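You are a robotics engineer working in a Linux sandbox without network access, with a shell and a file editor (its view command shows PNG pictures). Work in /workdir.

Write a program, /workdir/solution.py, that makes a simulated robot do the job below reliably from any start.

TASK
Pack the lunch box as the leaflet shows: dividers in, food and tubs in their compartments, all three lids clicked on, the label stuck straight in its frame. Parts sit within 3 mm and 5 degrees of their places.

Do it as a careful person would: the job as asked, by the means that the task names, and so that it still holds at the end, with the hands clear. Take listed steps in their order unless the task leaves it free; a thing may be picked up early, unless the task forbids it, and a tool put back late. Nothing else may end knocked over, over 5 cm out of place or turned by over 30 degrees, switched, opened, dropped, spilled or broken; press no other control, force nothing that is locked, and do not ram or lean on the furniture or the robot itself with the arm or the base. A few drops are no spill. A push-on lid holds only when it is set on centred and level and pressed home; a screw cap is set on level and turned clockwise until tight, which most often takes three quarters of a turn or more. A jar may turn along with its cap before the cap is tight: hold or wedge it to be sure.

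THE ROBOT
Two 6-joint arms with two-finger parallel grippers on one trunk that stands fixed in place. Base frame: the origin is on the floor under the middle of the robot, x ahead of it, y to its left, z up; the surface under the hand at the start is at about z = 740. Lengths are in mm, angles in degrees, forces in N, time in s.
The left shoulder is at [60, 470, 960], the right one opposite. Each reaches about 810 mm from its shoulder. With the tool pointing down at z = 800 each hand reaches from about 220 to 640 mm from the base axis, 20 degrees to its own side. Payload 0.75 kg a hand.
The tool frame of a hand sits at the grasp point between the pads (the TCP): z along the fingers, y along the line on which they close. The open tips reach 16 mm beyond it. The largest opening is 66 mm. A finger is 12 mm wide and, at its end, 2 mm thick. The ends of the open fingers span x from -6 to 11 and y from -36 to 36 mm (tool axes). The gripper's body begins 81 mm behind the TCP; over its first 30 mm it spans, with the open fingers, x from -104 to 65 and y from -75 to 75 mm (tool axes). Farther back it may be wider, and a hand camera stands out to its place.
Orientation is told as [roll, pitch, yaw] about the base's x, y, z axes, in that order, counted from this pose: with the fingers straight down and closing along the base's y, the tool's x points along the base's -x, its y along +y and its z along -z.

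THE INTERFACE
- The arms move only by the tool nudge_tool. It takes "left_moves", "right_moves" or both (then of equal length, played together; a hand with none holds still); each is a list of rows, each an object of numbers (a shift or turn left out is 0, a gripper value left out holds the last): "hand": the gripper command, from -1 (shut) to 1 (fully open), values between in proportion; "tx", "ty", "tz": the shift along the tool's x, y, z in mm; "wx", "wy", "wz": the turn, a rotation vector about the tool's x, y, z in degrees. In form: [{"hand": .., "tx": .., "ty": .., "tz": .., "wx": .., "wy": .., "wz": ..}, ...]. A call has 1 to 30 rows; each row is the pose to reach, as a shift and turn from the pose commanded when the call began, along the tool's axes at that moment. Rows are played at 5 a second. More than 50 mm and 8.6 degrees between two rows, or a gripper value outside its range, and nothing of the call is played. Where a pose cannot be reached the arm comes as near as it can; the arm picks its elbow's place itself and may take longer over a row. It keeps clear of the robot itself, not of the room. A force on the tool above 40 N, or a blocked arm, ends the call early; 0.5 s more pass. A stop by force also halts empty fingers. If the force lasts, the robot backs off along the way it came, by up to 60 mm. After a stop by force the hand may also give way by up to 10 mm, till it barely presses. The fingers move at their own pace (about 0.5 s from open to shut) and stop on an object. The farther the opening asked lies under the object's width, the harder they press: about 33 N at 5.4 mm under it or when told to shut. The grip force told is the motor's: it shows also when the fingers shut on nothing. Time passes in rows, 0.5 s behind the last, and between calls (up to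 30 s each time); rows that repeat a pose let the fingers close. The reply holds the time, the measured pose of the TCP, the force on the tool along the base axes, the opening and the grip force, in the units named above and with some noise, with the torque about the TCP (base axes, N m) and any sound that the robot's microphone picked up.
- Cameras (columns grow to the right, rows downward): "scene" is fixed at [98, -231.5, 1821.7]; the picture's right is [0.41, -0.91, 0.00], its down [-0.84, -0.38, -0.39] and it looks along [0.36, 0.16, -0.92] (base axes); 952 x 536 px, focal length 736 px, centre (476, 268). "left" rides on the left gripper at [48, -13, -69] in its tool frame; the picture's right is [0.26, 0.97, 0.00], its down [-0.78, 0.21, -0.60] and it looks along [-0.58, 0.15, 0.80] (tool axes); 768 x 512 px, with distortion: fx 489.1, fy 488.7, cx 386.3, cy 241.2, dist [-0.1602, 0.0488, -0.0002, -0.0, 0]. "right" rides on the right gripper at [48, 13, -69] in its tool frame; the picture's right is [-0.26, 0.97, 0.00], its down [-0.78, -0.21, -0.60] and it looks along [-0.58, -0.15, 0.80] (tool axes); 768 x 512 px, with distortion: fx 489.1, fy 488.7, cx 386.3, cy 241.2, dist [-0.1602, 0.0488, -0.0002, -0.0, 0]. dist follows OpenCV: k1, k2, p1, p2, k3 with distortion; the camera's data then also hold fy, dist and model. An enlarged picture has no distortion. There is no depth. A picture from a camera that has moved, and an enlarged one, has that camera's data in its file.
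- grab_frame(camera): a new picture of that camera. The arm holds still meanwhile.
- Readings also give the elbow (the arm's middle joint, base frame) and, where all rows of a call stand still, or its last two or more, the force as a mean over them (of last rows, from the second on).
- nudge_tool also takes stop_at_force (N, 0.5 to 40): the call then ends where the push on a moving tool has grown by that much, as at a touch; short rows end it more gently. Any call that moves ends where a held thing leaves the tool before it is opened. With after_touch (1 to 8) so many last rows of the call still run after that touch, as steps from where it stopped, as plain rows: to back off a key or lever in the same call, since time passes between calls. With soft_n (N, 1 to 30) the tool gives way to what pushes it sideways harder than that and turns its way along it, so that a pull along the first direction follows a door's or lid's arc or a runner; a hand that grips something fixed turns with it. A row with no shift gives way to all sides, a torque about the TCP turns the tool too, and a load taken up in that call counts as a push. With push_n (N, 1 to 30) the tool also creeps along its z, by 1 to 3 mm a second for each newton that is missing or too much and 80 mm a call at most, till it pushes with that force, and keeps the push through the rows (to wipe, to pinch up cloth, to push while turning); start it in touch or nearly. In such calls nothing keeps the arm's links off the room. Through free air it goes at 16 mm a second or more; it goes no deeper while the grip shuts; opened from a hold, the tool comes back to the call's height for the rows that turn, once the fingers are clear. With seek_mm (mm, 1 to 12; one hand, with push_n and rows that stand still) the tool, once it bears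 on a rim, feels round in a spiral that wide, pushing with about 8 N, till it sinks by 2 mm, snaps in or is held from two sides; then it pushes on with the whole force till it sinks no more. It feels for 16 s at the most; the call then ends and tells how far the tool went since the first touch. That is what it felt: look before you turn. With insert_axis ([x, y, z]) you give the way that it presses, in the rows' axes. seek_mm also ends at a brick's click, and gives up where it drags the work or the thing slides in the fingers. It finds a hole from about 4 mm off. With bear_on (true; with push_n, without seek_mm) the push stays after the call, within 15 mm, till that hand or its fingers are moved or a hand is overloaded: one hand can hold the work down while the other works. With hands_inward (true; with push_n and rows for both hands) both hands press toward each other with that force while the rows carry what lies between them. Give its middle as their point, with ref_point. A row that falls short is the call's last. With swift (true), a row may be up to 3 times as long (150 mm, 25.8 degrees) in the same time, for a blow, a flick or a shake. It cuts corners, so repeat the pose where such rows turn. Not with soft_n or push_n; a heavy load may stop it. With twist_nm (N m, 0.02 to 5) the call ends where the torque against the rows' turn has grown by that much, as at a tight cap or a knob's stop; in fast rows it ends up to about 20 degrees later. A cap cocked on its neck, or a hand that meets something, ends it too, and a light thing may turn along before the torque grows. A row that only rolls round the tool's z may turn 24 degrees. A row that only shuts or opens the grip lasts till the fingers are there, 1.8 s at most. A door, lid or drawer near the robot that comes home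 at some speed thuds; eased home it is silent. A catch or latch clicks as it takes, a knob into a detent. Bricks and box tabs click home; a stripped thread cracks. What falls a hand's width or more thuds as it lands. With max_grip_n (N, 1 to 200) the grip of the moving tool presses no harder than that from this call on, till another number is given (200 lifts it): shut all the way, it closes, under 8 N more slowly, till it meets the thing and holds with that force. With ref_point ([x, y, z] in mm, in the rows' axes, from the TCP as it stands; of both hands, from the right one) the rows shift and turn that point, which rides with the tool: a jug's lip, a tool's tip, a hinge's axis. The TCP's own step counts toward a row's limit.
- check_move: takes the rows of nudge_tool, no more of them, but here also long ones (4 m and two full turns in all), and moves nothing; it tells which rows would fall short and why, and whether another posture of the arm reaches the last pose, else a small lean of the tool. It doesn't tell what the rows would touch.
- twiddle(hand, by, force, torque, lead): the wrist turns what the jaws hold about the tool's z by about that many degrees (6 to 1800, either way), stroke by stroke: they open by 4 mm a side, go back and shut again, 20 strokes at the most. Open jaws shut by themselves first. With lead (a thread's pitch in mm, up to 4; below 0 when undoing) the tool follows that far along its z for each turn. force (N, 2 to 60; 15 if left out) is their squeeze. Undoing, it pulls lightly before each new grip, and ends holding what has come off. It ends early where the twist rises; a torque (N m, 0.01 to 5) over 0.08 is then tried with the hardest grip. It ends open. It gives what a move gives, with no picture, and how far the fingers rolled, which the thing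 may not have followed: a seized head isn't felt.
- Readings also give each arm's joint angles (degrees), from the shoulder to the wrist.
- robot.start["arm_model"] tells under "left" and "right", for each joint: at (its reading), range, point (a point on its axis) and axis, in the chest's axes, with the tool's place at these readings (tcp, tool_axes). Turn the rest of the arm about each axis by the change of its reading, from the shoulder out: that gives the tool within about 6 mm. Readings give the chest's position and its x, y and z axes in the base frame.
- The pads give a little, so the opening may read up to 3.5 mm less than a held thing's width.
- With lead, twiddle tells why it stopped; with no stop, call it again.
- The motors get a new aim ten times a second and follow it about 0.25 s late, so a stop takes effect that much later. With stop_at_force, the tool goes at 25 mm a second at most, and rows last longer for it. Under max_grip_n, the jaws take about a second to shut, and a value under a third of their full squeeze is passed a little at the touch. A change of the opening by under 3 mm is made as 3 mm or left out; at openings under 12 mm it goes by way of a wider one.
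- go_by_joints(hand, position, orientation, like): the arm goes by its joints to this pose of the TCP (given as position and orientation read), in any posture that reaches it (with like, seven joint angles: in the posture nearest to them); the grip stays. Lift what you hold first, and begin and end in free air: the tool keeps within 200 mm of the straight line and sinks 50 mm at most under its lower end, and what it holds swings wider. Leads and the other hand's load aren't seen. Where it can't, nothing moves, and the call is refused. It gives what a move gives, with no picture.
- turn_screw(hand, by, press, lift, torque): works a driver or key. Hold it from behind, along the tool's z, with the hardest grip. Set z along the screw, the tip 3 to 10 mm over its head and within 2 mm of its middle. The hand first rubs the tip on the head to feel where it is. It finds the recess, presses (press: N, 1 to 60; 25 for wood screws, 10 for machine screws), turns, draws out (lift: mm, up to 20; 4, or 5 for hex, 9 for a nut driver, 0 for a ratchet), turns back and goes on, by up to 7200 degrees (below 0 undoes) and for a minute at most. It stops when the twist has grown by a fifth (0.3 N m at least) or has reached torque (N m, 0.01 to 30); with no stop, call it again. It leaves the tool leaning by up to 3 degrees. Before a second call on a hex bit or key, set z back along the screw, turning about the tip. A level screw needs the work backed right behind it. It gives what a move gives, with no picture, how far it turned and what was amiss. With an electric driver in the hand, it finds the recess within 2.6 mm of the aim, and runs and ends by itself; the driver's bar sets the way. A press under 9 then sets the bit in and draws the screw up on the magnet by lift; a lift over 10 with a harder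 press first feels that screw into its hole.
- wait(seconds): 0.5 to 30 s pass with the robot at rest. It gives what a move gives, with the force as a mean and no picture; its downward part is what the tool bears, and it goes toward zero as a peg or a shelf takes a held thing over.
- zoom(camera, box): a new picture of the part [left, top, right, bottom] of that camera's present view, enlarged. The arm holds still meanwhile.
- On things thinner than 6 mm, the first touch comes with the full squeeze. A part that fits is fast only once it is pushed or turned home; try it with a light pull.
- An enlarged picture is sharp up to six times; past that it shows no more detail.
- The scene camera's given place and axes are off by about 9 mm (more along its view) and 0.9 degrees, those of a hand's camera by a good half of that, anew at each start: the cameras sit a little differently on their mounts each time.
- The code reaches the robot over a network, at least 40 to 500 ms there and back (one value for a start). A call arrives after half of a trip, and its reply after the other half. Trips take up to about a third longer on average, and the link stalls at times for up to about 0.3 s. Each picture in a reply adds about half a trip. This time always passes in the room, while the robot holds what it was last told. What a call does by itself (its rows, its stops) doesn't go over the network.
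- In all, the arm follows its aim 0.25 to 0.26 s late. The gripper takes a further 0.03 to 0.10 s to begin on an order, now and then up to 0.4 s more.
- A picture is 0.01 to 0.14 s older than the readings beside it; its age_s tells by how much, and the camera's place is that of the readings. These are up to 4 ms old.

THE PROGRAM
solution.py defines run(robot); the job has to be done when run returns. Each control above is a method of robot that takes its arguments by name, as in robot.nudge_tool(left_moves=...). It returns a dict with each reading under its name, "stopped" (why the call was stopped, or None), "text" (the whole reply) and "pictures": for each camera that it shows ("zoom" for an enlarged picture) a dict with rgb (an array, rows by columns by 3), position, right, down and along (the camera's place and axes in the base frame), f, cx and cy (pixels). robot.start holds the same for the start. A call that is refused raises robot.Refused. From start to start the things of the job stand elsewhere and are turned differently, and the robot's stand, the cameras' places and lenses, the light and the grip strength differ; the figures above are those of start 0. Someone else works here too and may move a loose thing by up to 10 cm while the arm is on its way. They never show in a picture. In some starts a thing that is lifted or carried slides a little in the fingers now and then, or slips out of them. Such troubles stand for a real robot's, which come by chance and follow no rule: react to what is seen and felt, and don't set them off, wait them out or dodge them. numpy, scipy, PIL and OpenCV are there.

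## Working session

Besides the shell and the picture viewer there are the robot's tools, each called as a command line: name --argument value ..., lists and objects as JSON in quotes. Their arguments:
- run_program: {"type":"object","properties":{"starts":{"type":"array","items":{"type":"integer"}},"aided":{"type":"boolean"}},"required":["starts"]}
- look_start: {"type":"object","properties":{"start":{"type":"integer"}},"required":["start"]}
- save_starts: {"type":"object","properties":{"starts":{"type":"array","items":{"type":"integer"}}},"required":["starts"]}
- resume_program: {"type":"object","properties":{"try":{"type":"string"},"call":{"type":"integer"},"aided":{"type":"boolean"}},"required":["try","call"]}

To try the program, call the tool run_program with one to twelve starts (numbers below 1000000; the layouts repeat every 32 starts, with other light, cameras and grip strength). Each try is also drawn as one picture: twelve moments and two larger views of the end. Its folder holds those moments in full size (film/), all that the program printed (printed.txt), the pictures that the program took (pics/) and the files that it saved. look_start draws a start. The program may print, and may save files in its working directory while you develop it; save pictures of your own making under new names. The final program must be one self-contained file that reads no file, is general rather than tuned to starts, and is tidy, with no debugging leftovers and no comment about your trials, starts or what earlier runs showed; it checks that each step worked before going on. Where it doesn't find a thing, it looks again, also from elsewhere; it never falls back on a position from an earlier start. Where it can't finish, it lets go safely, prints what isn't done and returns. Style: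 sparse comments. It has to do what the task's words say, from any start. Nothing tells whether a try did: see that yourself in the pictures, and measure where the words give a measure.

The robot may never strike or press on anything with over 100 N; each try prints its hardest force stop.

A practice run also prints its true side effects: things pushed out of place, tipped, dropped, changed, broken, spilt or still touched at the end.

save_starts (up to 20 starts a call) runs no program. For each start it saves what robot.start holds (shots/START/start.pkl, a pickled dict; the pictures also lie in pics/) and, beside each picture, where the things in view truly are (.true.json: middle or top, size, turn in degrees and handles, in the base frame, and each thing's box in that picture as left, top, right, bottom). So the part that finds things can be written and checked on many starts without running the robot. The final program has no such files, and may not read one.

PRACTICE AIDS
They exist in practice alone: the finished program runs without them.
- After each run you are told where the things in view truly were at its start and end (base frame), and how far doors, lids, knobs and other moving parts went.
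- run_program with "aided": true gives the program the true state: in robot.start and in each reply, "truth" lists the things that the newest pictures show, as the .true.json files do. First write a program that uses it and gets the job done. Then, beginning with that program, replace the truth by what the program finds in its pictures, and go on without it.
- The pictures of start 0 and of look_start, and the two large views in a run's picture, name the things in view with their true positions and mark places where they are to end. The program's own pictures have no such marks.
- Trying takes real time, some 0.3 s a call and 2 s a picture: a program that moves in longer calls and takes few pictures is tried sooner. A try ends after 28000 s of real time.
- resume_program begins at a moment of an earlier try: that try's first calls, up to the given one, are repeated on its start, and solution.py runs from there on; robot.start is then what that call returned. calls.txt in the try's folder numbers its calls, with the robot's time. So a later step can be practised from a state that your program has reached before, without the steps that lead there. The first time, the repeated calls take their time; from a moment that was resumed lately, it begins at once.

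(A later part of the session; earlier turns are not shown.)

View /workdir/v/a.png

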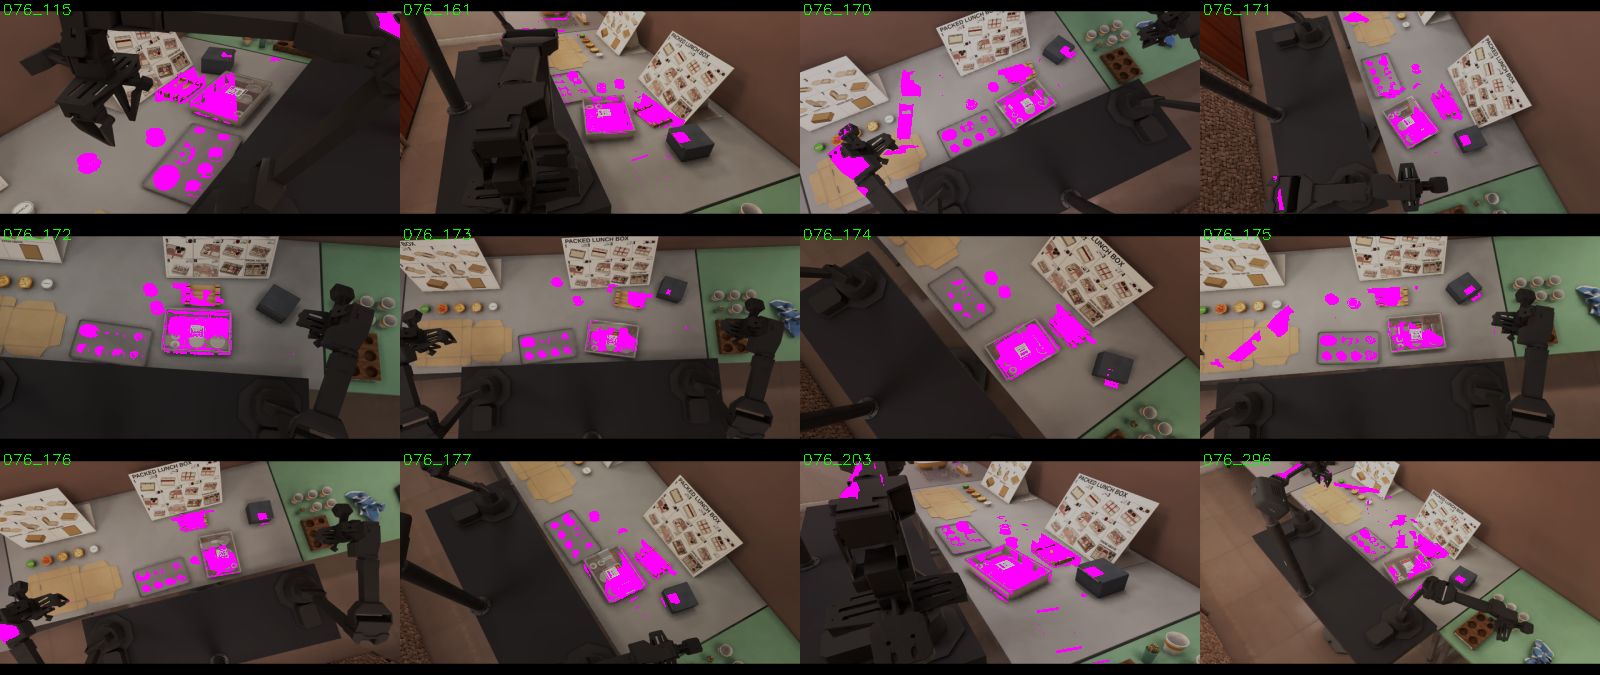

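```bash
cd /workdir && for r in 73 74 75; do python3 dev/score.py $r; done; cat dev/moved.py
```

```text
073_start102 landings 2 15 ['tub 2.1(0.9,1.9) a0 t0 z759', 'label 1.4(0.9,-1.1) a0 t0 z793', 'lid 2.1(0.9,1.9) a0 t0 z773']
073_start115 landings 3 15 ['label 2.0(2.0,0.2) a0 t0 z793']
073_start150 landings 2 15 ['label 1.4(0.9,1.1) a0 t0 z793']
073_start151 landings 2 15 ['bite 2.0(-1.9,-0.6) a0 t0 z758', 'label 1.0(1.0,-0.2) a0 t0 z793']
073_start152 landings 2 15 ['bite 2.0(-1.9,-0.6) a0 t0 z758', 'label 1.4(-1.0,-1.0) a0 t0 z793']
073_start153 landings 2 15 ['tub 2.3(-1.3,1.9) a0 t0 z759', 'label 2.0(0.2,2.0) a0 t0 z793', 'lid 2.3(-1.3,1.9) a0 t0 z773']
073_start154 landings 2 15 ['label 1.0(1.0,0.3) a0 t0 z793']
073_start155 landings 2 15 ['label 0.0(0.0,0.0) a-1 t0 z793']
073_start156 landings 3 15 ['label 1.0(0.1,-1.0) a1 t0 z793']
073_start157 landings 2 15 ['label 1.0(1.0,0.0) a0 t0 z793']
073_start258 landings 2 15 ['bite 3.1(0.3,3.1) a0 t0 z758', 'label 1.0(0.1,1.0) a0 t0 z793']
073_start262 landings 3 15 ['label 1.0(1.0,-0.1) a0 t0 z793']
074_start115 landings 3 15 ['tub 2.8(-2.2,-1.6) a0 t0 z759', 'label 0.0(0.0,0.0) a-1 t0 z793', 'lid 2.8(-2.2,-1.6) a0 t0 z773']
075_start158 landings 3 15 ['label 2.0(0.4,2.0) a1 t0 z793']
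075_start159 landings 2 15 ['rib 2.0(0.6,-2.0) a0 t0 z758', 'label 0.0(0.0,0.0) a0 t0 z793']
075_start160 landings 2 15 ['label 2.0(2.0,0.2) a0 t0 z793']
075_start161 landings 3 15 ['label 1.0(0.1,-1.0) a-0 t0 z793']
075_start162 landings 2 15 ['label 2.0(2.0,-0.2) a0 t0 z793']
075_start163 landings 2 15 ['label 0.0(0.0,0.0) a1 t2 z794']
075_start164 landings 2 15 ['bite 2.7(-2.5,1.1) a0 t0 z758', 'label 1.0(1.0,-0.2) a0 t0 z793']
075_start165 landings 2 15 ['tub 2.2(0.4,-2.2) a0 t0 z759', 'label 0.0(0.0,0.0) a0 t0 z793', 'lid 2.2(0.4,-2.2) a0 t0 z773']
075_start166 landings 2 15 ['bite 2.2(-1.3,1.8) a0 t0 z758', 'label 1.0(-0.1,-1.0) a1 t0 z793']
075_start167 landings 2 15 ['bite 2.1(-2.0,-0.4) a0 t0 z758', 'label 1.0(0.2,-1.0) a0 t0 z793']
075_start168 landings 2 15 ['label 1.0(1.0,0.2) a1 t0 z793']
075_start169 landings 2 15 ['label 0.0(0.0,0.0) a0 t0 z793']
import cv2,glob,sys,numpy as np
ds=[d for r in sys.argv[1:] for d in sorted(glob.glob('/workdir/runs/%03d_*'%int(r)))]
T=[]
for d in ds:
    fs=sorted(glob.glob(d+'/film/*.png')); a,b=(cv2.resize(cv2.imread(f),(400,225),interpolation=cv2.INTER_AREA).astype(np.float32) for f in (fs[0],fs[-1]))
    dark=cv2.dilate(np.uint8((a.max(2)<70)|(b.max(2)<70)),np.ones((3,3)))>0
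    diff=(np.abs(a-b).max(2)>45)&~dark
    im=(0.75*b).astype(np.uint8); im[diff]=(255,0,255)
    cv2.putText(im,d.split('/')[-1].replace('start',''),(2,14),0,0.5,(0,255,0),1); T.append(im)
while len(T)%4: T.append(T[0]*0)
cv2.imwrite('/workdir/v/a.png',np.vstack([np.hstack(T[k:k+4]) for k in range(0,len(T),4)]))
```

```bash
cd /workdir && wc src/*.py && cat src/70_job.py | head -420
```

```text
   302   1495  11901 src/10_core.py
   276   1854  14522 src/20_arm.py
   251   1620  12919 src/30_calib.py
   356   2423  18910 src/40_things.py
   192   1480   9991 src/50_plan.py
   406   2553  21857 src/60_cell.py
   498   3375  27853 src/70_job.py
   357   2130  17682 src/80_lids.py
  2638  16930 135635 total


# ---------------------------------------------------------------- pick and place

SKIRT = 8.5
SMALL = (CROQUETTE, RIB, BITE, ROLL, RADISH, SAUCE, TUB_LID, CAPPED_TUB)
SLIDING = np.array([3.0, 0.7, 2.0, 0.5, 3.0, 2.0])


def holds(arm, kind):
    return arm.gap == 0 and arm.width > max(0.5, kind.width - 8)


class Packer(Cell):
    def lookout(self, arm, tool, thing, gap):
        """A pose close above a grasp from which the hand's camera sees the thing."""
        points, solids = hand_points(gap), self.solids()
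        for height in range(80 if thing.kind is BIG_LID else int(thing.kind.height - thing.kind.hold) + 22, 130, 6):
            for pose in (tool * Pose([14, 0, height / tool.R[2, 2]]), tool * Pose([0, 0, height / tool.R[2, 2]])):
                if clearance([pose], points, solids)[0] > 11 and arm.joints(pose, None, 2, 2) is not None:
                    return pose
        return tool.up(CARRY - TABLE)

    def spot(self, arm, thing):
        """Corrects a loose thing's pose by the hand's camera; for a thing in the box, the arm's."""
        kind, before = thing.kind, thing.pose
        if thing.box and kind is not BIG_LID:
            self.trimmed_glance(arm)
            return
        view = self.glance(arm)
        if isinstance(kind, Divider):
            pose, fitting, visible = fit_pose(kind, thing.pose, [view], LYING * [0, 1, 1, 1, 1, 0.3] + 0.01, 6.0)
            seen = fitting > 0.6 and visible > 0.06
            thing.put(pose, thing.box)
        elif kind is TUB_LID:
            seen = kind.traced(view, before)
            thing.put(seen or before)
        else:
            seen = self.resight(view, thing, 9, 0)
        if not seen:
            thing.put(before)
            # A small thing that the scene camera has twice put in the same place is there.
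            if kind is BIG_LID or not (thing.last and norm(thing.last.p - before.p) < 3):
                thing.lose()
                raise Mishap("the %s isn't where it was" % kind.name)
        dbg("   spot", before.to(thing.pose)[[0, 1, 5]])

    def hide_others(self, view, thing):
        for solid in walls(self.box.pose, *BOX, 3):
            if (view.pose.p - solid.pose.p) @ unit((solid.pose.p - self.box.pose.p) * [1, 1, 0]) > 0:
                view.hide(solid.corners(), 2)
        for other in self.things:
            if other.box and other is not thing and other.seat.p[2] + other.kind.height > thing.seat.p[2] + 10:
                view.hide(other.pose(other.kind.hull), 1.2 * view.pixels_per_mm(other.pose.p))

    def take(self, thing, plan):
        """Returns the thing's pose in tool axes."""
        arm, kind = plan.arm, thing.kind
        wide = max(plan.gap, 36 * (kind in (LONG, SHORT)))
        self.travel(arm, self.lookout(arm, thing.pose * plan.taking, thing, wide), gap=wide)
        self.spot(arm, thing)
        if wide > plan.gap:
            arm.set_gap(plan.gap)
        tool = thing.pose * plan.taking
        height = max(kind.height - kind.hold + 12, min(arm.pose.p[2] - tool.p[2], 45))
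        above = tool * Pose([0, 0, height / tool.R[2, 2]])
        above = above if arm.joints(above, arm.q, 2, 2) is not None else tool.up(height)
        arm.go(above, speed=70)
        if plan.gap - grip_width(kind) < 12:
            arm.settle(above, 1.0, PAD, 2.5, 1.5)
        self.lower(arm, tool, 14 if thing.box else 45, 4.5 if kind in SMALL or thing.box else 7.5)
        # Rounded food that is gripped too high is squeezed out of the fingers.
        aim, tall = tool.up(-0.8 * (kind.rough > 1.5)), kind.height > 35
        arm.rest(aim, 1.0 if thing.box else 2.2 if tall else 1.5, PAD, 2.5 if tall else 1.5, 1.2, 3)
        width = arm.set_gap(0, kind.squeeze, slack=False)
        dbg("   grip", tool.to(arm.pose), "width %.1f force %.1f" % (width, arm.reply[arm.side + "_finger_force"]))
        if abs(width - kind.width) > 4.5 or width < 0.8 or arm.pose(PAD)[2] - aim(PAD)[2] > 4.5:
            arm.set_gap(plan.gap)
            raise Mishap("the fingers missed the %s" % kind.name)
        held, ideal = arm.pose.inv() * thing.pose, plan.hanging.inv()
        ideal.p[[0, 2]] += (held(plan.taking(PAD)) - ideal(plan.taking(PAD)))[[0, 2]]
        roll = np.degrees(np.arcsin(plan.taking.R[1, 2]))
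        if kind in (LONG, SHORT) and abs(roll) > 12:
            # Leaning fingers swing a divider's foot out and the rack with it, so that is drawn back.
            arm.go(arm.pose.shifted(thing.pose.R[:, 1] * (np.sign(roll) * 9 - roll)), speed=30, free=False)
        return ideal

    def lower(self, arm, goal, step, lag=4.5, speed=45):
        """Goes down in steps, so that whatever is in the way is only touched lightly."""
        way = arm.pose.p - goal.p
        way = way if norm(way[:2]) > 3.5 else UP * way[2]
        count = max(1, int(np.ceil((way[2] - 2) / step)))
        for left in range(count - 1, -1, -1):
            stage = goal.shifted(way * left / count)
            done = arm.go(stage, speed=speed)
            dbg("      lower", stage.to(arm.pose), arm.force)
            if not done or arm.pose.p[2] - stage.p[2] > lag:
                # This lag says nothing about where the command lies.
                arm.command = arm.sent if done else arm.command
                raise Mishap("the %s hand met something on its way down" % arm.side)

    def withdraw(self, arm):
        """Draws the open fingers back along their own length."""
        back = arm.pose * Pose([0, 0, -26])
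        if arm.pose.p[2] < CARRY + 10 and arm.pose.R[2, 2] > -0.995 and arm.joints(back, arm.q, 2, 2) is not None:
            arm.go(back, speed=50)

    def in_hand(self, arm, thing, held, views):
        if thing.kind in (LONG, SHORT):
            held = self.pivoted(arm, thing.kind, held, views[1])
            shift, fitting, gain = thing.kind.slid(views[0], arm.pose * held, 16)
            dbg("   slid %.1f fit %.2f gain %.2f" % (shift.p[0], fitting, gain))
            return held * shift if fitting > 0.9 and gain > 0.035 and norm(shift.p) > 3 else held
        sigma = SLIDING / thing.kind.rough ** np.array([0, 1, 0.5, 1, 1, 2])
        pose, fitting, visible = fit_pose(thing.kind.boxed, arm.pose * held, views, sigma, 7.0, arm.pose * Pose(PAD))
        dbg("   in hand", held.to(arm.pose.inv() * pose), "fit %.2f vis %.2f" % (fitting, visible), pose.p, "%.1f %.1f" % (pose.yaw, pose.tilt), truth_of("", pose.p))
        return arm.pose.inv() * pose if fitting > 0.35 and visible > 0.15 else held

    def pivoted(self, arm, kind, held, view):
        """Seen nearly edge-on, a divider shows no more than how far it has turned and sunk between the pads."""
        def slipped(angle, drop):
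            return Pose(PAD, ry(angle)) * Pose(-PAD) * held * Pose(-drop * UP)

        def slip(pose):
            seen = arm.pose.inv() * pose
            return np.array([held.to(seen)[4], seen.inv()(PAD)[2] - held.inv()(PAD)[2]])

        fits = [fit_pose(kind, arm.pose * slipped(angle, drop), [view], [1.5, 0.2, 8, 0.15, 8, 0.15], 3.0, arm.pose * Pose(PAD))
                for drop in (0, 9) for angle in (0, -7, 7, -14, 14, -20, 20)]
        pose, fitting, visible = max(fits, key=lambda fit: fit[1] * fit[2] - 0.0003 * np.abs(slip(fit[0])).sum())
        angle, drop = slip(pose)
        dbg("   pivoted %.1f drop %.1f fit %.2f vis %.2f" % (angle, drop, fitting, visible), truth_of("", pose.p))
        return slipped(angle * (abs(angle) > 2.5), drop * (drop > 4.5)) if fitting > 0.5 and visible > 0.04 else held

    def tool_for(self, kind, goal, held, plan):
        """The tool's pose that brings the held thing to its goal; round and soft things aren't set level anew."""
        tool = goal * held.inv()
        if kind.round or kind.rough > 1:
            R = (goal * plan.hanging).R
            R = R if kind.round else rz(goal.yaw - Pose(R=R @ held.R).yaw) @ R
            middle = UP * kind.height / 2
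            # Let go from leaning fingers, a thing slides a little down the lower one.
            tool = Pose(goal(middle) - R @ held(middle) - 2.4 * R[2, 1] * R[:, 1] * [1, 1, 0], R)
        return tool

    def carry(self, thing, plan, held, seat):
        """Brings a gripped thing above its seat in the box or, with no seat, its spot on the table. Returns goal and held."""
        arm, kind = plan.arm, thing.kind
        goal = self.box.pose * seat if seat else plan.end
        tool = self.tool_for(kind, goal, held, plan)
        change = arm.pose.to(tool)
        if seat and norm(change[:3]) < 15 and norm(change[3:]) < 14 and kind not in (LONG, SHORT, TUB_LID, BIG_LID):
            arm.go(arm.pose.up(3), tool.up(3), speed=20)
            return goal, held
        # Long things hang far down once they turn in the fingers.
        level, look = (CARRY + 30, CARRY + 22) if kind in (LONG, SHORT, BIG_LID) else (CARRY + 10, CARRY)
        while look > CARRY and arm.joints(tool.up(look - goal.p[2]), None, 6, 2) is None:
            look -= 2
        above = tool.up(look - goal.p[2] if seat else 25)
        self.travel(arm, above, thing, held, level=level)
        if not holds(arm, kind):
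            raise Mishap("the %s slipped out" % kind.name)
        if not seat:
            return goal, held
        views = [self.box_view()]
        # Under the big lid the rim shows too poorly for more than a check.
        if not self.resight_box(views[0], 12, 4, 0.55 if kind is BIG_LID else 0.78):
            self.track_box()
        if norm((self.box.pose * seat).p - goal.p) > 12:
            raise Mishap("the box has moved")
        if norm(arm.pose.p - above.p) > 40:
            self.travel(arm, above, thing, held, level=level)
            views = [self.box_view()]
        if kind is BIG_LID:
            views.append(self.glance(arm))
        elif kind in (LONG, SHORT):
            views.append(self.trimmed_glance(arm, (arm.pose * held)(kind.hull)))
        else:
            views = [self.trimmed_glance(arm, (arm.pose * held)(kind.hull))]
            for other in self.things:
                if other.box and kind.marks is None:
                    views[0].hide(other.pose(other.kind.hull))
        return self.box.pose * seat, self.in_hand(arm, thing, held, views)

    def set_down(self, thing, plan, goal, held, boxed):
        arm, kind = plan.arm, thing.kind
        tool = self.tool_for(kind, goal, held, plan)
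        middle = held(UP * kind.height / 2)
        if kind is BIG_LID and boxed:
            self.hook_on(arm, goal, held)
            arm.set_gap(24)
            return thing.put(goal, self.box)
        if kind in (LONG, SHORT):
            seat = self.box.pose.inv() * goal
            self.slot_in(arm, thing, seat, held)
            goal = self.box.pose * seat
            arm.relax()
        elif boxed and kind is TUB_LID:
            arm.go(tool.up(9), speed=50)
            arm.settle(tool.up(9), 0.5, middle, 1.2, 1.0)
        elif boxed and arm.pose.p[2] > tool.p[2] + 15:
            entry = tool.up(TABLE + BOX[2] + 3 - goal.p[2])
            arm.go(entry, speed=50)
            arm.settle(entry, 1.2, middle, 2.0, 1.2)
        if kind not in (LONG, SHORT):
            self.lower(arm, tool.up(1.5), 16 if boxed else 30)
            arm.rest(tool.up(1.5), 0.7 if boxed else 2.5, middle, 1.2, 1.2, 6)
        dbg("   release", tool.to(arm.pose), arm.force)
        if not holds(arm, kind):
            raise Mishap("the %s slipped out" % kind.name)
        gap = self.room_to_open(arm, thing, goal.p[2] if kind is not TUB_LID else TABLE)
        if arm.set_gap(gap, slack=False) < gap - 1.5:
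            # Fingers that are wedged between the walls would drag the box along.
            arm.set_gap(arm.width)
        self.withdraw(arm)
        thing.put(goal, self.box if boxed else None)

    def slot_in(self, arm, thing, seat, held):
        """Dips one end of a divider between its guides, sets it against that wall, and then lets the other end in."""
        half, home = thing.kind.half[0], FLOOR - BOX[2]

        def tool(end, shift, first, second):
            slope = np.degrees(np.arcsin((second - first) / (2 * half)))
            return self.box.pose * seat * Pose([end * shift, 0, (first + second) / 2 - home], ry(end * slope)) * held.inv()

        def spare(end):
            q = arm.joints(tool(end, 5, -10, 9), arm.q, 0.5, 0.0)
            return -np.inf if q is None else min(np.abs(q - arm.limits.T).min(), abs(q[4]))

        def centre(which, first, second):
            arm.settle(tool(end, 0.3, first, second), 1.4, held([which * half, 0, 0]), 2.5, 0.7, 1)
            dbg("      centre", end, tool(end, 0.3, first, second).to(arm.pose), arm.force)

        def push(shift, first, second):
            """Returns whether the box gave way. It turns as it does, so the aim follows it."""
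            nonlocal held
            tip, before = np.array([end * half, 0, 8]), self.box.pose * seat
            arm.go(tool(end, shift, first, second), speed=20, free=False)
            dbg("      slot", end, tool(end, shift, first, second).to(arm.pose), arm.force)
            seen = self.resight_box(self.box_view(), 12, 4)
            held = held * Pose([tip[0] - ((self.box.pose * seat).inv() * arm.pose * held)(tip)[0], 0, 0])
            dbg("      drag", seen, (before.inv() * self.box.pose * seat)(tip) - tip, "%.2f" % (before.inv() * self.box.pose * seat).yaw)
            return not seen or end * ((before.inv() * self.box.pose * seat)(tip) - tip)[0] > 0.9

        # Each try drags the box a little, so the ends take turns where the arm allows.
        end = max((1, -1), key=spare)
        end, thing.dips = -end if thing.dips % 2 and spare(-end) > 8 else end, thing.dips + 1
        arm.go(tool(end, -5, 7, 26), speed=50)
        arm.settle(tool(end, -5, 7, 26), 1.2, held([end * half, 0, 0]), 2.0, 0.5, 6)
        arm.go(tool(end, -5, -3, 16), speed=20, free=False)
        if not any(push(shift, -8, 10) for shift in (3.5, 3, 3, 3, 3)):
            raise Mishap("the %s doesn't meet the wall" % thing.kind.name)
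        centre(end, -8, 10)
        push(2, -12, -3.5)
        arm.go(tool(end, 0.8, -12, -3.5), tool(end, 0.5, -12, -8.5), speed=15, free=False)
        centre(-end, -12, -8.5)
        seated = tool(end, 0, home, home)
        try:
            self.lower(arm, tool(end, 0.3, -16, -16), 15, 5.5, 20)
            self.lower(arm, seated, 8, 6)
        except Mishap:
            held = self.pivoted(arm, thing.kind, held, self.glance(arm))
            # Stopped level and nearly down, it is home and only hangs lower in the fingers than it seems to.
            stopped = (self.box.pose * seat).inv() * arm.pose * held
            dbg("      stopped", stopped.p, stopped.tilt)
            if stopped.p[2] > 11 or stopped.tilt > 4.5:
                # Caught at one end, it turns and wedges, and would lift the box unless it is set level first.
                arm.go(tool(end, 0, -6, -6), speed=15, free=False)
                raise
        arm.go(seated.up(max(-5, arm.pose.p[2] - seated.p[2] - 6)), speed=20, free=False)

    def hook_on(self, arm, goal, held):
        """Hangs one corner of the big lid over the box, draws it against the walls and then lets the rest down."""
        far = -np.sign(held.inv().p[0])
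        side = -np.sign(goal.inv()(arm.shoulder)[1])
        outward = np.array([far, side, 0.0])
        corner = outward * BOX + UP * SKIRT

        def tool(shift, height, lean):
            lid = goal * Pose(corner + shift * outward + height * UP, rot(lean * np.array([-5 * side, 3.5 * far, 0])))
            return lid * Pose(-corner) * held.inv()

        arm.go(tool(3, SKIRT + 5, 1), speed=40)
        arm.settle(tool(3, SKIRT + 5, 1), 1.2, held(corner), 1.5, 0.6)
        for stage in (tool(3, 1.5, 1), tool(-2.5, 1.5, 1), tool(-2.5, 0.5, 0.4), tool(-2, -1.5, 0)):
            arm.go(stage, speed=14, free=False)
            dbg("      hook", stage.to(arm.pose), arm.force, truth_of("cream"))

    def room_to_open(self, arm, thing, floor):
        """The opening that leaves the fingers about as far from other things as from the one they let go."""
        solids = self.solids(thing) + [Solid(standing(0, 0, 0), 2000, 2000, floor - 1)]
        for play in (9, 7, 5.5, 4.5, 3.5):
            gap = min(OPENING, arm.width + 2 * play)
            if clearance([arm.pose], hand_points(round(gap)), solids)[0] > play / 2 - 1:
                break
        return gap

    def free_room(self):
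        """Points of the table and the tray, and how far each is from anything that isn't a known loose thing."""
        centre, half = (440, 50), (250, 370)
        view = self.scene(centre, half)
        top, seen, grid = view.flat(view.rgb, centre, half, TABLE, 2.0)
        level = top.mean(2) + 1
        plain = seen & (np.ptp(top, axis=2) < 0.14 * level) & (np.abs(np.log(level / cv2.medianBlur(level, 5))) < 0.05)
        plain &= np.abs(np.log(level / view.brightness)) < 0.35
        for thing in self.things:
            if thing.pose and thing.kind in SMALL:
                plain |= solid_of(thing.kind, thing.pose).distance(grid + 15 * UP) < 22
        plain[:3] = plain[-3:] = plain[:, :3] = plain[:, -3:] = False
        room = 2.0 * cv2.distanceTransform(cv2.medianBlur(plain.view(np.uint8), 3), cv2.DIST_L2, 5)
        return grid, np.minimum(room, solid_of(LUNCH_BOX, self.box.pose).distance(grid + 15 * UP))

    def relay(self, thing, goal, solids, ground, aside):
        """The cost of going by way of a free spot, and the plan to that spot."""
        kind, (grid, room), best = thing.kind, ground, (np.inf, None)
        for solid in solids:
            room = np.minimum(room, solid.distance(grid + 8 * UP))
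        reach = np.array([np.linalg.norm((grid - arm.shoulder)[..., :2], axis=-1) for arm in self.arms])
        distances = [norm((thing.pose.p - arm.shoulder)[:2]) for arm in self.arms]
        # The best spots are in easy reach of both hands; a far thing may first have to be drawn nearer to one.
        wishes = [(np.abs(reach.max(0) - 560), False)] * 6
        if min(distances) > 640 or aside:
            wishes += [(np.abs(reach[np.argmin(distances)] - 580), True)] * 4
        barred = (room < kind.half[1] + 7) | (np.linalg.norm(grid - thing.pose.p, axis=-1) < 100 * aside)
        cramped = 3 * np.maximum(kind.half[0] + 30 - room, 0) + 1e4 * barred
        for unease, roundabout in wishes:
            index = np.unravel_index((unease + cramped).argmin(), room.shape)
            if cramped[index] >= 1e4 or best[0] < 8:
                break
            for yaw in (0,) if kind.round else range(0, 180, 30):
                spot = standing(*grid[index][:2], self.floor_at(grid[index]), yaw)
                if Solid(spot, *kind.half, 10, kind.corner).distance(grid[room < 1] + 5 * UP).min(initial=9) < 6:
                    continue
                second = best_plan(self.arms, kind, spot, goal, solids, self.leaflet, dislike=thing.dislike)
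                rest = second.cost if second else 14 if roundabout and (aside or unease[index] < 40) else np.inf
                first = rest < best[0] and best_plan(self.arms, kind, thing.pose, spot, solids, self.leaflet)
                if first and first.cost + rest < best[0]:
                    best = (first.cost + rest, first)
            cramped[np.linalg.norm(grid - grid[index], axis=-1) < 30] = 2e4
        return best

    def choose(self, thing, aside, ground, without=None):
        """The plan for a thing's next move, what it costs with what must follow, and whether it ends in the box."""
        kind, goal, solids = thing.kind, self.box.pose * thing.place, self.solids(thing, without)
        frame = self.box.pose.up(55)(BIG_LID.marks[0, ::12])
        plan = not aside and best_plan(self.arms, kind, thing.pose, goal, solids, self.leaflet,
                                       (4, 2.5, 1) if thing.box and kind is not BIG_LID else (7, 4.5),
                                       (lambda arm, q: 10 * self.covering(arm, q, frame)) if kind is BIG_LID else thing.dislike)
        cost = plan.cost if plan else np.inf
        if kind in SMALL and (not plan or cost > 12 and not thing.box):
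            detour, first = self.relay(thing, goal, solids, ground(), aside)
            if detour + 6 < cost:
                return first, detour, False
        return plan, cost, True

    def in_the_way(self, thing, ground, most):
        """A neighbour, or something between the hands, without which a thing could be moved for less than most."""
        def distance(other):
            return min(norm(other.pose.p - thing.pose.p), 50 + norm(other.pose.p[:2] - [440, 0]) + 100 * bool(other.box))

        others = [other for other in self.things if other is not thing and other.pose and other.kind in SMALL]
        options = [(self.choose(thing, False, ground, other)[1], k, other)
                   for k, other in enumerate(sorted(others, key=distance)[:4])]
        return next((other for cost, _, other in sorted(options) if cost < most and self.choose(other, True, ground)[0]), None)

    def move(self, thing, aside=False):
        """One pick and place toward the thing's place, or to a spot aside. Returns whether it went to its place."""
        kind, ground = thing.kind, functools.lru_cache(self.free_room)
        if self.tumbled(thing):
            plan = not thing.box and rolling_plan(self.arms, kind, thing.pose, thing.foot, self.solids(thing), self.leaflet)
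            dbg("ROLL", plan and (plan.cost, plan.arm.side, 180 - plan.taking.tilt, 180 - plan.hanging.tilt))
            if plan:
                return self.follow(thing, plan, False)
            aside = True
        plan, cost, boxed = self.choose(thing, aside, ground)
        neighbour = (cost > 30 and not aside or not plan and thing.foot is not None) and self.in_the_way(thing, ground, cost - 14)
        if neighbour:
            self.fetch(neighbour, aside=True)
            return False
        if not plan:
            raise Stuck("the %s can't be brought to its place" % kind.name)
        dbg(thing.kind.name, plan.arm.side, "boxed" if boxed else "relay", "cost %.1f lean %.0f" % (plan.cost, 180 - plan.taking.tilt), plan.end.p, plan.arm.joints(thing.pose * plan.taking), plan.arm.joints(plan.end * plan.hanging))
        return self.follow(thing, plan, boxed)

    def follow(self, thing, plan, boxed):
        boxed = self.deliver(thing, plan, self.take(thing, plan), boxed)
        self.park(plan.arm)
        return boxed

    def tumbled(self, thing):
        """Whether a bite that has fallen lies the wrong way up."""
        if thing.falls and thing.kind is BITE:
            view = self.scene(thing.pose.p, 30)
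            self.hide_others(view, thing)
            thing.foot = BITE.foot(view, thing.pose)
            dbg("LOOK", thing.pose.p, truth_of("bite", thing.pose.p), thing.foot)
        return thing.foot is not None

    def deliver(self, thing, plan, held, boxed):
        """Carries a gripped thing to the end of its plan; if it won't go there, back to where it came from."""
        arm, kind, seat = plan.arm, thing.kind, self.box.pose.inv() * plan.end if boxed else None
        origin, back = (thing.pose, thing.box and thing.seat), False
        thing.lose()
        for attempt in range(6):
            try:
                goal, held = self.carry(thing, plan, held, seat)
                self.set_down(thing, plan, goal, held, bool(seat))
                return boxed and not back
            except Mishap as mishap:
                dbg("   mishap", mishap)
                if not holds(arm, kind):
                    thing.falls += 1
                    thing.lose((arm.pose * held).p)
                    if seat and norm((self.box.pose * seat).p - thing.last.p) < 25 and kind not in (LONG, SHORT):
                        thing.put(self.box.pose * seat, self.box)
                    raise
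                if (attempt > 2 or isinstance(mishap, OutOfReach)) and kind not in (LONG, SHORT):
                    thing.balks += [(arm, arm.q)] * (boxed and not back)
                    (plan.end, seat), back = origin, True
        raise Failed("the %s doesn't go into its place" % kind.name)
```

```bash
cd /workdir && sed -n 420,500p src/70_job.py; cat src/80_lids.py
```

```text
        raise Failed("the %s doesn't go into its place" % kind.name)

    def fetch(self, thing, aside=False):
        """Goes on until a thing has been set down at its place, or aside."""
        spotted = False
        while True:
            checkpoint(self)
            thing.tries += 1
            if thing.tries > 16:
                raise Failed("the %s isn't in its place" % thing.kind.name)
            try:
                if not thing.pose:
                    self.update(thing)
                if not thing.box and not spotted:
                    self.update(thing)
                spotted = False
                if self.move(thing, aside) or aside and not thing.box:
                    return
            except Mishap as mishap:
                dbg("   mishap", mishap)
                spotted = isinstance(mishap, OutOfReach)
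                for arm in self.arms:
                    if arm.gap:
                        self.withdraw(arm)
                    self.park(arm)
                if thing.pose and not thing.box and thing.tries % 3 == 0:
                    thing.lose()
                self.inspect()
                if not aside and thing.miss()[0] < 2.3 and thing.miss()[1] < 4:
                    return

    def inspect(self):
        """Measures where the things in the box lie."""
        view = self.inside_view()
        blocked = view.hidden.copy()
        for thing in self.things:
            view.hidden = blocked.copy()
            if thing.slotted:
                self.resight_divider(view, thing)
            elif thing.box:
                self.hide_others(view, thing)
                seen = self.resight(view, thing, 8, 2 if thing.kind.half[0] > 50 else 12)
                dbg("   lies", thing.kind.name, seen, thing.place.to(thing.seat)[[0, 1]], "%.1f" % wrap(thing.seat.yaw - thing.place.yaw, 180), true_seat(thing))
                if not seen and thing.shown(view) > 0.4:
                    thing.lose()
                else:
                    self.tumbled(thing)

    def resight_divider(self, view, thing):
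        """The one that went in last may stand with an end beside its guides."""
        newest = thing is [other for other in self.things if other.box][-1]
        for first, second in itertools.product((0, 7.5, -7.5) if newest else (0,), repeat=2):
            guess = standing(0, (first + second) / 2, 0, np.degrees((second - first) / (2 * thing.kind.half[0])))
            pose, fitting, _ = fit_pose(thing.kind, self.box.pose * thing.place * guess, [view],
                                        [0.01, 0.6, 0.02, 0.02, 0.02, 0.3 if first or second else 0.09], 1.5)
            dbg("   lies", thing.kind.name, "%.2f" % fitting, first, second, (self.box.pose * thing.place).to(pose)[[0, 1]], true_seat(thing))
            if fitting > 0.7:
                return thing.put(pose, self.box)

    def pack(self, things):
        """Moves the things in their order until all lie in their places."""
        while True:
            amiss = [thing for thing in things if max(thing.miss()[0], 0.62 * thing.miss()[1]) > thing.limit]
            for thing in things:
                thing.limit = thing.limit if thing in amiss else max(thing.limit, 2.3)
            if not amiss:
                return
            thing, middle_bite = amiss[0], self.of_kind(BITE)[-1]
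            thing.placings += bool(thing.box)
            thing.limit = 1.7 + 0.25 * thing.placings
            try:
                if thing.kind is BITE and thing is not middle_bite and middle_bite.box:
                    self.fetch(middle_bite, aside=True)
                self.fetch(thing)
            except Stuck:
                if thing.miss()[0] > 10 or thing.miss()[1] > 16:
                    raise
                thing.limit = 10
            self.inspect()


# ---------------------------------------------------------------- lids and label

TIP = np.array([2.5, 0.0, 16.2])
# The label bends at its thirds; it is pinched this deep at its near end.
FOLD, DEPTH = 70 / 3, 10.5
# How far it draws back as it is let go.
SLACK = 0.5


def pinch(turn, flip):
    """The tool's pose about the label's near fold."""
    R = rz(90 + turn) @ np.array([[0.0, 0, 1], [1, 0, 0], [0, 1, 0]]) @ rz(flip)
    return Pose([0, DEPTH - FOLD, 0], R) * Pose(-TIP)


def peeling(label, grip, slope):
    """The opening, and the tool's poses: before the label, round its end, bending that up, gripping it, and lifted."""
    tangent, fold = np.tan(np.radians(slope)), label * Pose([0, FOLD - 35, 0], rx(-slope))
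    depth = 8.5 + 4.5 * tangent
    gap = depth * tangent + 10.5
    around = fold * Pose(rx(slope) @ [0, -FOLD, 0] + [0, FOLD + depth - DEPTH, gap / 2 - 4.5]) * grip
    rise = 4.5 * np.hypot(1, tangent) + FOLD * np.sin(max(0, np.radians(slope) - np.arcsin(min(1, gap / 2 / FOLD))))
    return gap, around * Pose([0, 0, -22]), around, around.up(rise), fold * grip, (fold * grip).up(22)


def laying(frame, grip, steep, slope):
    """The tool's pose at which the label's far edge lies on its line and its far third has this slope.

    Below zero that third lies flat and the middle one comes down too.
    """
    far, middle = max(slope, 0), max((steep + 1.9 * slope) / 2.9, 2)
    return frame * Pose([0, 35, 0] + (rx(-far) + rx(-middle)) @ [0, -FOLD, 0], rx(-steep)) * grip


def level(pose, z):
    return standing(*pose.p[:2], z, pose.yaw)


class Job(Packer):
    def fingertips(self, point):
        """The arm and the tool's pose that best put the shut fingers on a point from above."""
        options = []
        for arm, pitch in itertools.product(self.arms, (0, 10, 20, 30)):
            tool = Pose(point, rz(bearing(point - arm.shoulder)) @ ry(-pitch) @ DOWNWARD) * Pose(-TIP)
            found = reach_cost(arm, tool, 40)
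            if found:
                options.append((found[0] + pitch / 4, len(options), arm, tool))
        if not options:
            raise Failed("no hand reaches the place to press")
        return min(options)[2:]

    def poise(self, point):
        arm, tool = self.fingertips(point)
        for _ in range(3):
            try:
                self.travel(arm, tool.up(22), gap=0, level=CARRY + 15)
                arm.go(tool.up(7), speed=40)
                arm.settle(tool.up(7), 1.0, TIP, 1.5, 1.5)
                return arm, tool
            except Mishap as mishap:
                dbg("   mishap", mishap)
                self.park(arm)
        raise Failed("the %s hand doesn't get to where it has to press" % arm.side)

    def snaps(self):
        return sum(arm.snaps for arm in self.arms)

    def press(self, point, most):
        """Presses harder and harder on a point until something snaps."""
        arm, tool = self.poise(point)
        q, snaps = arm.joints(tool, arm.q, 0.5, 0.0), arm.snaps
        for force in range(0, most + 1, 5):
            start, end = arm.command, arm.pressing(q, TIP, force)
            done = arm.send([start + (end - start) * part for part in (0.4, 0.8, 1.0)])
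            dbg("      press", force, tool.to(arm.pose), arm.force)
            if arm.snaps > snaps or not done:
                break
        arm.send([arm.pressing(q, TIP, 0)] * done + [q])
        arm.go(tool.up(20), speed=50)
        self.park(arm)

    def clicked_on(self, lid):
        """Sets a lid on and presses it. Returns whether it was heard to snap."""
        snaps = self.snaps()
        self.fetch(lid)
        view = self.inside_view() if lid.kind is TUB_LID else self.scene(lid.pose.p, 140)
        seen = self.resight(view, lid, 10, 4)
        dbg("   lid lies", seen, lid.place.to(lid.seat), true_seat(lid))
        if lid.miss()[0] < (5 if lid.kind is TUB_LID else 20):
            self.press(lid.pose(UP * lid.kind.height), 15 if self.snaps() > snaps else 50)
        return self.snaps() > snaps

    def cap(self, tub, contents):
        """Clicks a round lid on a tub; from then on the two are one thing."""
        lid = self.of_kind(TUB_LID)[0]
        for _ in range(5):
            lid.place = tub.seat.up(25.5)
            if self.clicked_on(lid):
                self.things.remove(lid)
                tub.kind, tub.seat = CAPPED_TUB, level(lid.seat, FLOOR)
                tub.limit, tub.placings = 1.6, 0
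                self.inspect()
                return self.pack(contents)
            self.fetch(lid, aside=True)
            self.inspect()
            self.pack(contents)
        raise Failed("the lid doesn't click on the %s" % tub.kind.name)

    def make_room(self, contents):
        """Draws the box by its far wall off the robot's platform, if the big lid would meet that."""
        for _ in range(3):
            lack = 13 - PLATFORM.distance(self.box.pose(BIG_LID.hull)).min()
            if lack < 0:
                return
            side = max(np.r_[np.eye(3)[:2], -np.eye(3)[:2]], key=lambda way: self.box.pose.R[0] @ way)
            arm, tool = self.poise(self.box.pose(side * (BOX - 17) + [0, 20 * side[0], BOX[2] - 8]))
            outward = self.box.pose.R @ side
            arm.go(tool, tool.shifted(outward * (lack + 19)), speed=15, free=False)
            dbg("   drawn", lack, tool.to(arm.pose), arm.force)
            arm.go(arm.pose.shifted(-6 * outward), speed=15)
            self.park(arm)
            self.inspect()
            self.pack(contents)

    def close(self):
        """Clicks the big lid on; from then on the box is known by the lid's frame."""
        lid = self.of_kind(BIG_LID)[0]
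        for _ in range(5):
            if self.clicked_on(lid):
                yaw = self.box.pose.yaw
                self.things = self.of_kind(LABEL)
                self.box.kind = CLOSED_BOX
                self.box.put(standing(*lid.pose.p[:2], TABLE, yaw + wrap(lid.pose.yaw - yaw, 180)))
                return
            lid.put(lid.pose.up(TABLE + BOX[2] - 2.5 - lid.pose.p[2]), self.box)
        raise Failed("the big lid doesn't click on")

    def frame(self):
        return self.box.pose.up(CLOSED_BOX.height)

    def label_plan(self, label):
        """The arm, its grip, and how steep the label's end is as it is taken and as it is laid."""
        solids = self.solids(label) + [Solid(standing(0, 0, 0), 2000, 2000, TABLE)]

        def cost(arm, tools, gap):
            joints = [arm.joints(tool, None, 10, 6) for tool in tools]
            span = min(norm(tool([0, 0, -arm.hand]) - arm.shoulder) for tool in tools)
            if any(q is None for q in joints) or span < 220 or np.ptp(joints, axis=0).max() > 70:
                return np.inf
            points = hand_points(round(gap))
            room = clearance(tools, points[points[:, 2] < -25], solids).min()
            bend = min(abs(q[4]) for q in joints)
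            if room < 6 or bend < 11:
                return np.inf
            return max(0, 18 - room) ** 2 / 12 + max(0, 22 - bend) ** 2 / 15 + max(0, 235 - span) / 5 + (joints[0][5] / 150) ** 4

        options = []
        for arm, turn, flip in itertools.product(self.arms, (0, -12, 12, -24, 24), (180, 0)):
            grip = pinch(turn, flip)
            takes = [(cost(arm, poses, gap) + ((slope - 25) / 14) ** 2, slope) for slope in range(15, 56, 5)
                     for gap, *poses in [peeling(label.pose, grip, slope)]]
            lays = [(cost(arm, [laying(self.frame(), grip, steep, slope) for slope in (steep, -90)], 8)
                     + ((steep - 55 - flip / 30) / 14) ** 2, steep) for steep in range(55, 86, 5)]
            options.append((min(takes)[0] + min(lays)[0] + (turn / 12) ** 2, len(options), arm, grip, min(takes)[1], min(lays)[1]))
        dbg("label plan", min(options)[:2], min(options)[4:])
        if min(options)[0] == np.inf:
            raise Failed("the label can't be brought to its frame")
        return min(options)[2:]

    def peel(self, label, arm, grip, slope):
        gap, before = peeling(label.pose, grip, slope)[:2]
        self.travel(arm, before, gap=gap, level=CARRY + 30)
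        pose, fitting, visible = fit_pose(LABEL, label.pose, [self.glance(arm)], [4, 4, 3, 0.5, 0.5, 2], 9.0)
        dbg("   label", label.pose.to(pose), "fit %.2f vis %.2f" % (fitting, visible), truth_of("label"))
        if fitting < 0.6 or visible < 0.25:
            raise Mishap("the label isn't where it was")
        _, before, around, bending, gripping, lifted = peeling(pose, grip, slope)
        arm.go(before, around * Pose([0, 0, -7]), speed=30)
        arm.settle(around * Pose([0, 0, -7]), 1.5, TIP, 1.5, 1.5)
        arm.go(around, bending, gripping, speed=25, free=False)
        dbg("   pinch", gripping.to(arm.pose), arm.width, self.glance(arm) and truth_of("label"))
        arm.set_gap(0, slack=False)
        dbg("   pinched", gripping.to(arm.pose), arm.width, self.glance(arm) and truth_of("label"))
        arm.go(lifted, speed=20, free=False)

    def frame_seen(self, view, frame):
        """The frame's pose by its thin lines, near the given one, or None."""
        lines, top = view.ridges(6, frame.p), Pose(UP * CLOSED_BOX.height)
        box = frame * top.inv()
        # One edge of a line is easily taken for the other, so the fit starts from all sides.
        guesses = [box * Pose([x, y, 0]) for x, y in ((0, 0), (-2.5, 0), (2.5, 0), (0, -2.5), (0, 2.5))]
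        guesses += [pose for _, pose in search(lines, CLOSED_BOX, box.p, 12, box.p[2], box.yaw, 3, True)[:1]]
        fits = [fit_pose(CLOSED_BOX, guess, [lines], [2, 2, 0.5, 0.02, 0.02, 2], 2.5, guess * top) for guess in guesses]
        box, fitting, visible = max(fits, key=lambda fit: fit[1] - 0.015 * norm(fit[0].p - box.p))
        dbg("      frame", (frame.inv() * box * top).p, "%.1f fit %.2f vis %.2f" % ((frame.inv() * box).yaw, fitting, visible))
        return box * top if fitting > 0.45 and visible > 0.1 else None

    def label_miss(self, view, frame, slope):
        """Where the label would come to lie, in the frame's axes, by its red band."""
        edge = Pose([0, BAND.half[1], 0])
        tilted = Pose(R=rx(-slope)) * edge.inv()
        band = frame * Pose([0, 35, 0]) * tilted
        for _, pose in search(view, BAND, band.p, 18, band.p[2], band.yaw, 12)[:2]:
            line = frame * level(frame.inv() * pose * edge, 0)
            band, fitting, visible = fit_pose(BAND, line * tilted, [view], [4, 4, 0.4, 5 if slope else 1, 1, 5], 4.0, line)
            miss = level(frame.inv() * band * edge, 0) * Pose([0, -35, 0])
            dbg("      band", miss.p, "%.1f tilt %.0f fit %.2f vis %.2f" % (miss.yaw, band.tilt, fitting, visible), truth_of("label"), truth_of("cream"))
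            if fitting > 0.6 and visible > 0.4:
                return miss
        raise Mishap("the label isn't seen over its frame")

    def steer(self, arm, grip, steep, frame, creep):
        """Steers the label while only its far edge touches. Returns the frame, the frame to aim at and the true grip."""
        aim, slope, height = frame, max(20, steep - 40), frame.p[2]
        arm.go(laying(aim, grip, steep, steep), speed=25)
        for step in range(8):
            tool, lifted = (laying(aim, grip, steep, angle) for angle in (slope, steep))
            arm.go(tool, speed=25)
            arm.settle(tool, 0.7 if step else 2.0, TIP, 1.2, 0.8)
            view, before = self.glance(arm), frame
            frame = self.frame_seen(view, level(frame, height)) or frame
            miss = self.label_miss(view, frame, slope).shifted([0, creep, 0])
            # What the label is off along its length comes of how deep it is gripped.
            aim = level(arm.pose * tool.inv() * aim, frame.p[2]) * miss.inv()
            deeper = np.array([0, (frame.inv() * aim).p[1], 0])
            aim, grip = aim * Pose(-deeper), grip.shifted(deeper)
            if slope < 18 and norm(miss.p) < 1.1 and abs(miss.yaw) < 1.7:
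                break
            # If the box has come along, the glue has taken hold.
            if step and norm((frame.p - before.p)[:2]) > 1.5:
                arm.go(lifted.up(2), speed=20, free=False)
            slope = 14
        return level(frame, height), aim, grip

    def lay(self, label, arm, grip, steep):
        """Lowers the label into its frame and lets go if it lies right; else peels it off again."""
        frame, creep, grip = self.frame(), 0.0, grip.shifted([0, -3.5, 0])
        for landing in range(6):
            self.travel(arm, laying(frame, grip, steep, steep).up(12), label,
                        (Pose([0, FOLD - 35, 0]) * grip).inv(), level=CARRY + 30 * (landing == 0))
            frame = self.frame_seen(self.glance(arm), level(frame, self.frame().p[2]))
            if not frame:
                raise Mishap("the frame isn't where it was")
            frame, aim, grip = self.steer(arm, grip, steep, frame, creep)
            tools = [laying(aim, grip, steep, slope) for slope in (steep, 14, 6, 0, -12, -90)]
            arm.go(*tools[2:], speed=15, free=False)
            view = self.glance(arm)
            frame = self.frame_seen(view, frame) or frame
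            miss = self.label_miss(view, frame, 0).shifted([0, -SLACK, 0])
            if max(norm(miss.p) / 3, abs(miss.yaw) / 5) > 0.5 + 0.12 * min(landing, 4):
                creep += 0.7 * miss.p[1]
                arm.go(*tools[-2::-1], speed=15, free=False)
            elif self.stays(arm, tools[-1], frame):
                self.box.put(level(frame, TABLE))
                return label.put(self.frame(), self.box)
        raise Mishap("the label doesn't come to lie straight")

    def stays(self, arm, tool, frame):
        """Lets go of the label and returns whether it stays on the lid; if it clings to a finger, grips it again."""
        arm.set_gap(8, slack=False)
        away = tool.shifted(frame.R @ [0, -9, 0]) * Pose([0, 0, -12])
        arm.go(away, speed=15)
        arm.go(away.up(20), speed=20)
        view = self.glance(arm)
        try:
            if norm(self.label_miss(view, self.frame_seen(view, frame) or frame, 0).p) < 7:
                return True
        except Mishap:
            pass
        arm.set_gap(0)
        return False

    def rub_down(self):
        spots = [self.frame()([x, y, 0]) for y in (FOLD, 0, -FOLD) for x in (-12, 12)]
        arm, first = self.poise(spots[0])
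        commands = []
        for spot in spots:
            tool = first.shifted(spot - spots[0])
            above, q = (arm.joints(tool.up(height), arm.q, 0.5, 0.0) for height in (8, 0))
            commands += [above] * 2 + [arm.pressing(q, TIP, force) for force in (0, 6, 10, 10, 10, 0)] + [above]
        arm.send(commands)
        arm.go(tool.up(25), speed=50)
        self.park(arm)

    def stick(self):
        label, peeled = self.of_kind(LABEL)[0], False
        for _ in range(4):
            checkpoint(self)
            try:
                self.track_box()
                peeled = peeled and not self.resight(self.scene(label.pose.p, 90), label, 14, 4)
                if not peeled:
                    self.update(label)
                    arm, grip, slope, steep = self.label_plan(label)
                    self.peel(label, arm, grip, slope)
                    peeled = True
                self.lay(label, arm, grip, steep)
                break
            except Mishap as mishap:
                dbg("   mishap", mishap)
                self.park(self.right)
                self.park(self.left)
        else:
            raise Failed("the label isn't on the lid")
        self.rub_down()
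        view = self.track_box()
        miss = self.label_miss(view, self.frame_seen(view, self.frame()) or self.frame(), 0)
        if norm(miss.p) > 3 or abs(miss.yaw) > 5:
            raise Failed("the label doesn't lie straight in its frame")

    def undone(self):
        return [thing.kind.name for thing in self.things
                if thing.kind in (TUB_LID, BIG_LID, LABEL) or thing.miss()[0] > 3 or thing.miss()[1] > 5]

    def let_go(self):
        """Sets down whatever a hand still holds and takes the hands away."""
        for arm in self.arms:
            try:
                if arm.gap == 0 and arm.width > 0.8:
                    arm.go(arm.pose.up(TABLE + 8 - arm.pose(TIP)[2]), speed=25, free=False, stop_at_force=8)
                    arm.set_gap(min(OPENING, arm.width + 12))
                self.park(arm)
            except (Failed, self.robot.Refused):
                continue

    def run(self):
        contents = [thing for thing in self.things if thing.kind not in (TUB_LID, BIG_LID, LABEL)]
        self.calibrate()
        self.survey()
        self.pack(contents)
        for tub in self.of_kind(RADISH, SAUCE):
            self.cap(tub, contents)
        self.make_room(contents)
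        self.close()
        self.stick()


def leaflet():
    """The things in the order of packing. X runs along the box to the right, Y to the back."""
    return [Thing(LONG), Thing(SHORT, -40, yaw=90), Thing(SHORT, 40, yaw=90),
            Thing(CROQUETTE, -80, 43), Thing(RIB, 0, 43),
            Thing(BITE, 61, 61.5), Thing(BITE, 100, 61.5), Thing(BITE, 80.5, 25),
            Thing(ROLL, -80, -63), Thing(ROLL, -80, -23),
            Thing(RADISH, 0, -43), Thing(SAUCE, 80, -43), Thing(TUB_LID), Thing(TUB_LID),
            Thing(BIG_LID, z=BOX[2] - SKIRT), Thing(LABEL)]


def run(robot):
    job = Job(robot, leaflet())
    try:
        job.run()
        print("The lunch box is packed, closed and labelled.")
    except Exception as reason:
        print("Not finished: %s. Still to do: %s." % (reason, ", ".join(job.undone())))
        job.let_go()
```

```bash
cd /workdir && grep -n "lies" runs/076_start171/dev.txt | tail -14 | cut -c1-170; grep -n "def true_seat" -A14 dev/*.py | head -40; grep -n "cream" runs/076_start171/dev.txt | tail -2 | cut -c1-250
```

```text
708:[665]    lid lies True [ -0.06   0.84   0.     0.     0.   -60.  ] ('true', array([-0.3,  0.5, -0. ]), 82, 0)
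716:[678]    lies long divider 0.92 0 0 [0.41 0.1 ] ('true', array([0., 0., 0.]), -1, 0)
717:[678]    lies short divider 0.92 0 0 [-0.18  0.74] ('true', array([-1. ,  0.8,  0. ]), 0, 0)
718:[678]    lies short divider 0.93 0 0 [ 0.09 -0.38] ('true', array([ 0. , -0.5,  0. ]), 0, 0)
720:[678]    lies croquette True [-0.69 -1.37] -0.4 ('true', array([-1.2, -0.5,  0.8]), 0, 0)
722:[678]    lies rib True [-0.88  0.79] 0.9 ('true', array([-0.7,  0.4, -0.4]), 0, 0)
724:[678]    lies chicken bite True [-0.04  0.09] 45.0 ('true', array([ 0.3, -0.3,  0.5]), -43, 0)
726:[678]    lies chicken bite True [-1.43  0.19] 30.0 ('true', array([-1.6, -0.2,  0.5]), -61, 0)
728:[678]    lies chicken bite True [0.45 0.57] 45.0 ('true', array([-0.1,  0.6,  0.5]), -76, 0)
732:[679]    lies rice roll True [-0.06 -0.75] 60.0 ('true', array([-0.5, -0.7,  0. ]), -28, 0)
734:[679]    lies rice roll True [-0.3  -1.18] 60.0 ('true', array([ 0.1, -0.7,  0. ]), -29, 0)
736:[679]    lies closed tub True [ 0.46 -0.31] 15.0 ('true', array([ 0.7, -0.4, 11.5]), -70, 0)
738:[679]    lies closed tub True [0.87 0.56] 0.0 ('true', array([ 1.2,  0.5, 11.5]), -38, 0)
757:[703]    lid lies True [-0.73  1.15 -0.   -0.   -0.   -0.49] 
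dev/wrap.py:62:def true_seat(thing):
dev/wrap.py-63-    b = truth_of('cream lunch'); word = {'rice roll': 'roll', 'tub lid': 'round tub', 'closed tub': ' tub lid'}.get(thing.kind.name, thing.kind.name); t = truth_of(word, thing.pose.p)
dev/wrap.py-64-    if not b or not t: return ''
dev/wrap.py-65-    box = standing(*b[0][0][:2], TABLE, b[0][1] + round(wrap(thing.box.pose.yaw - b[0][1]) / 180) * 180)
dev/wrap.py-66-    box = standing(*box.p, box.yaw + 0.5 * np.clip(wrap(thing.box.pose.yaw - box.yaw), -0.5, 0.5))
dev/wrap.py-67-    return 'true', (box.inv()(t[0][0]) - thing.place.p - UP * thing.kind.height / 2).round(1), round(wrap(t[0][1] - box.yaw - thing.place.yaw, 180)), t[0][2]
dev/wrap.py-68-Solid.bevel = 0.0
```

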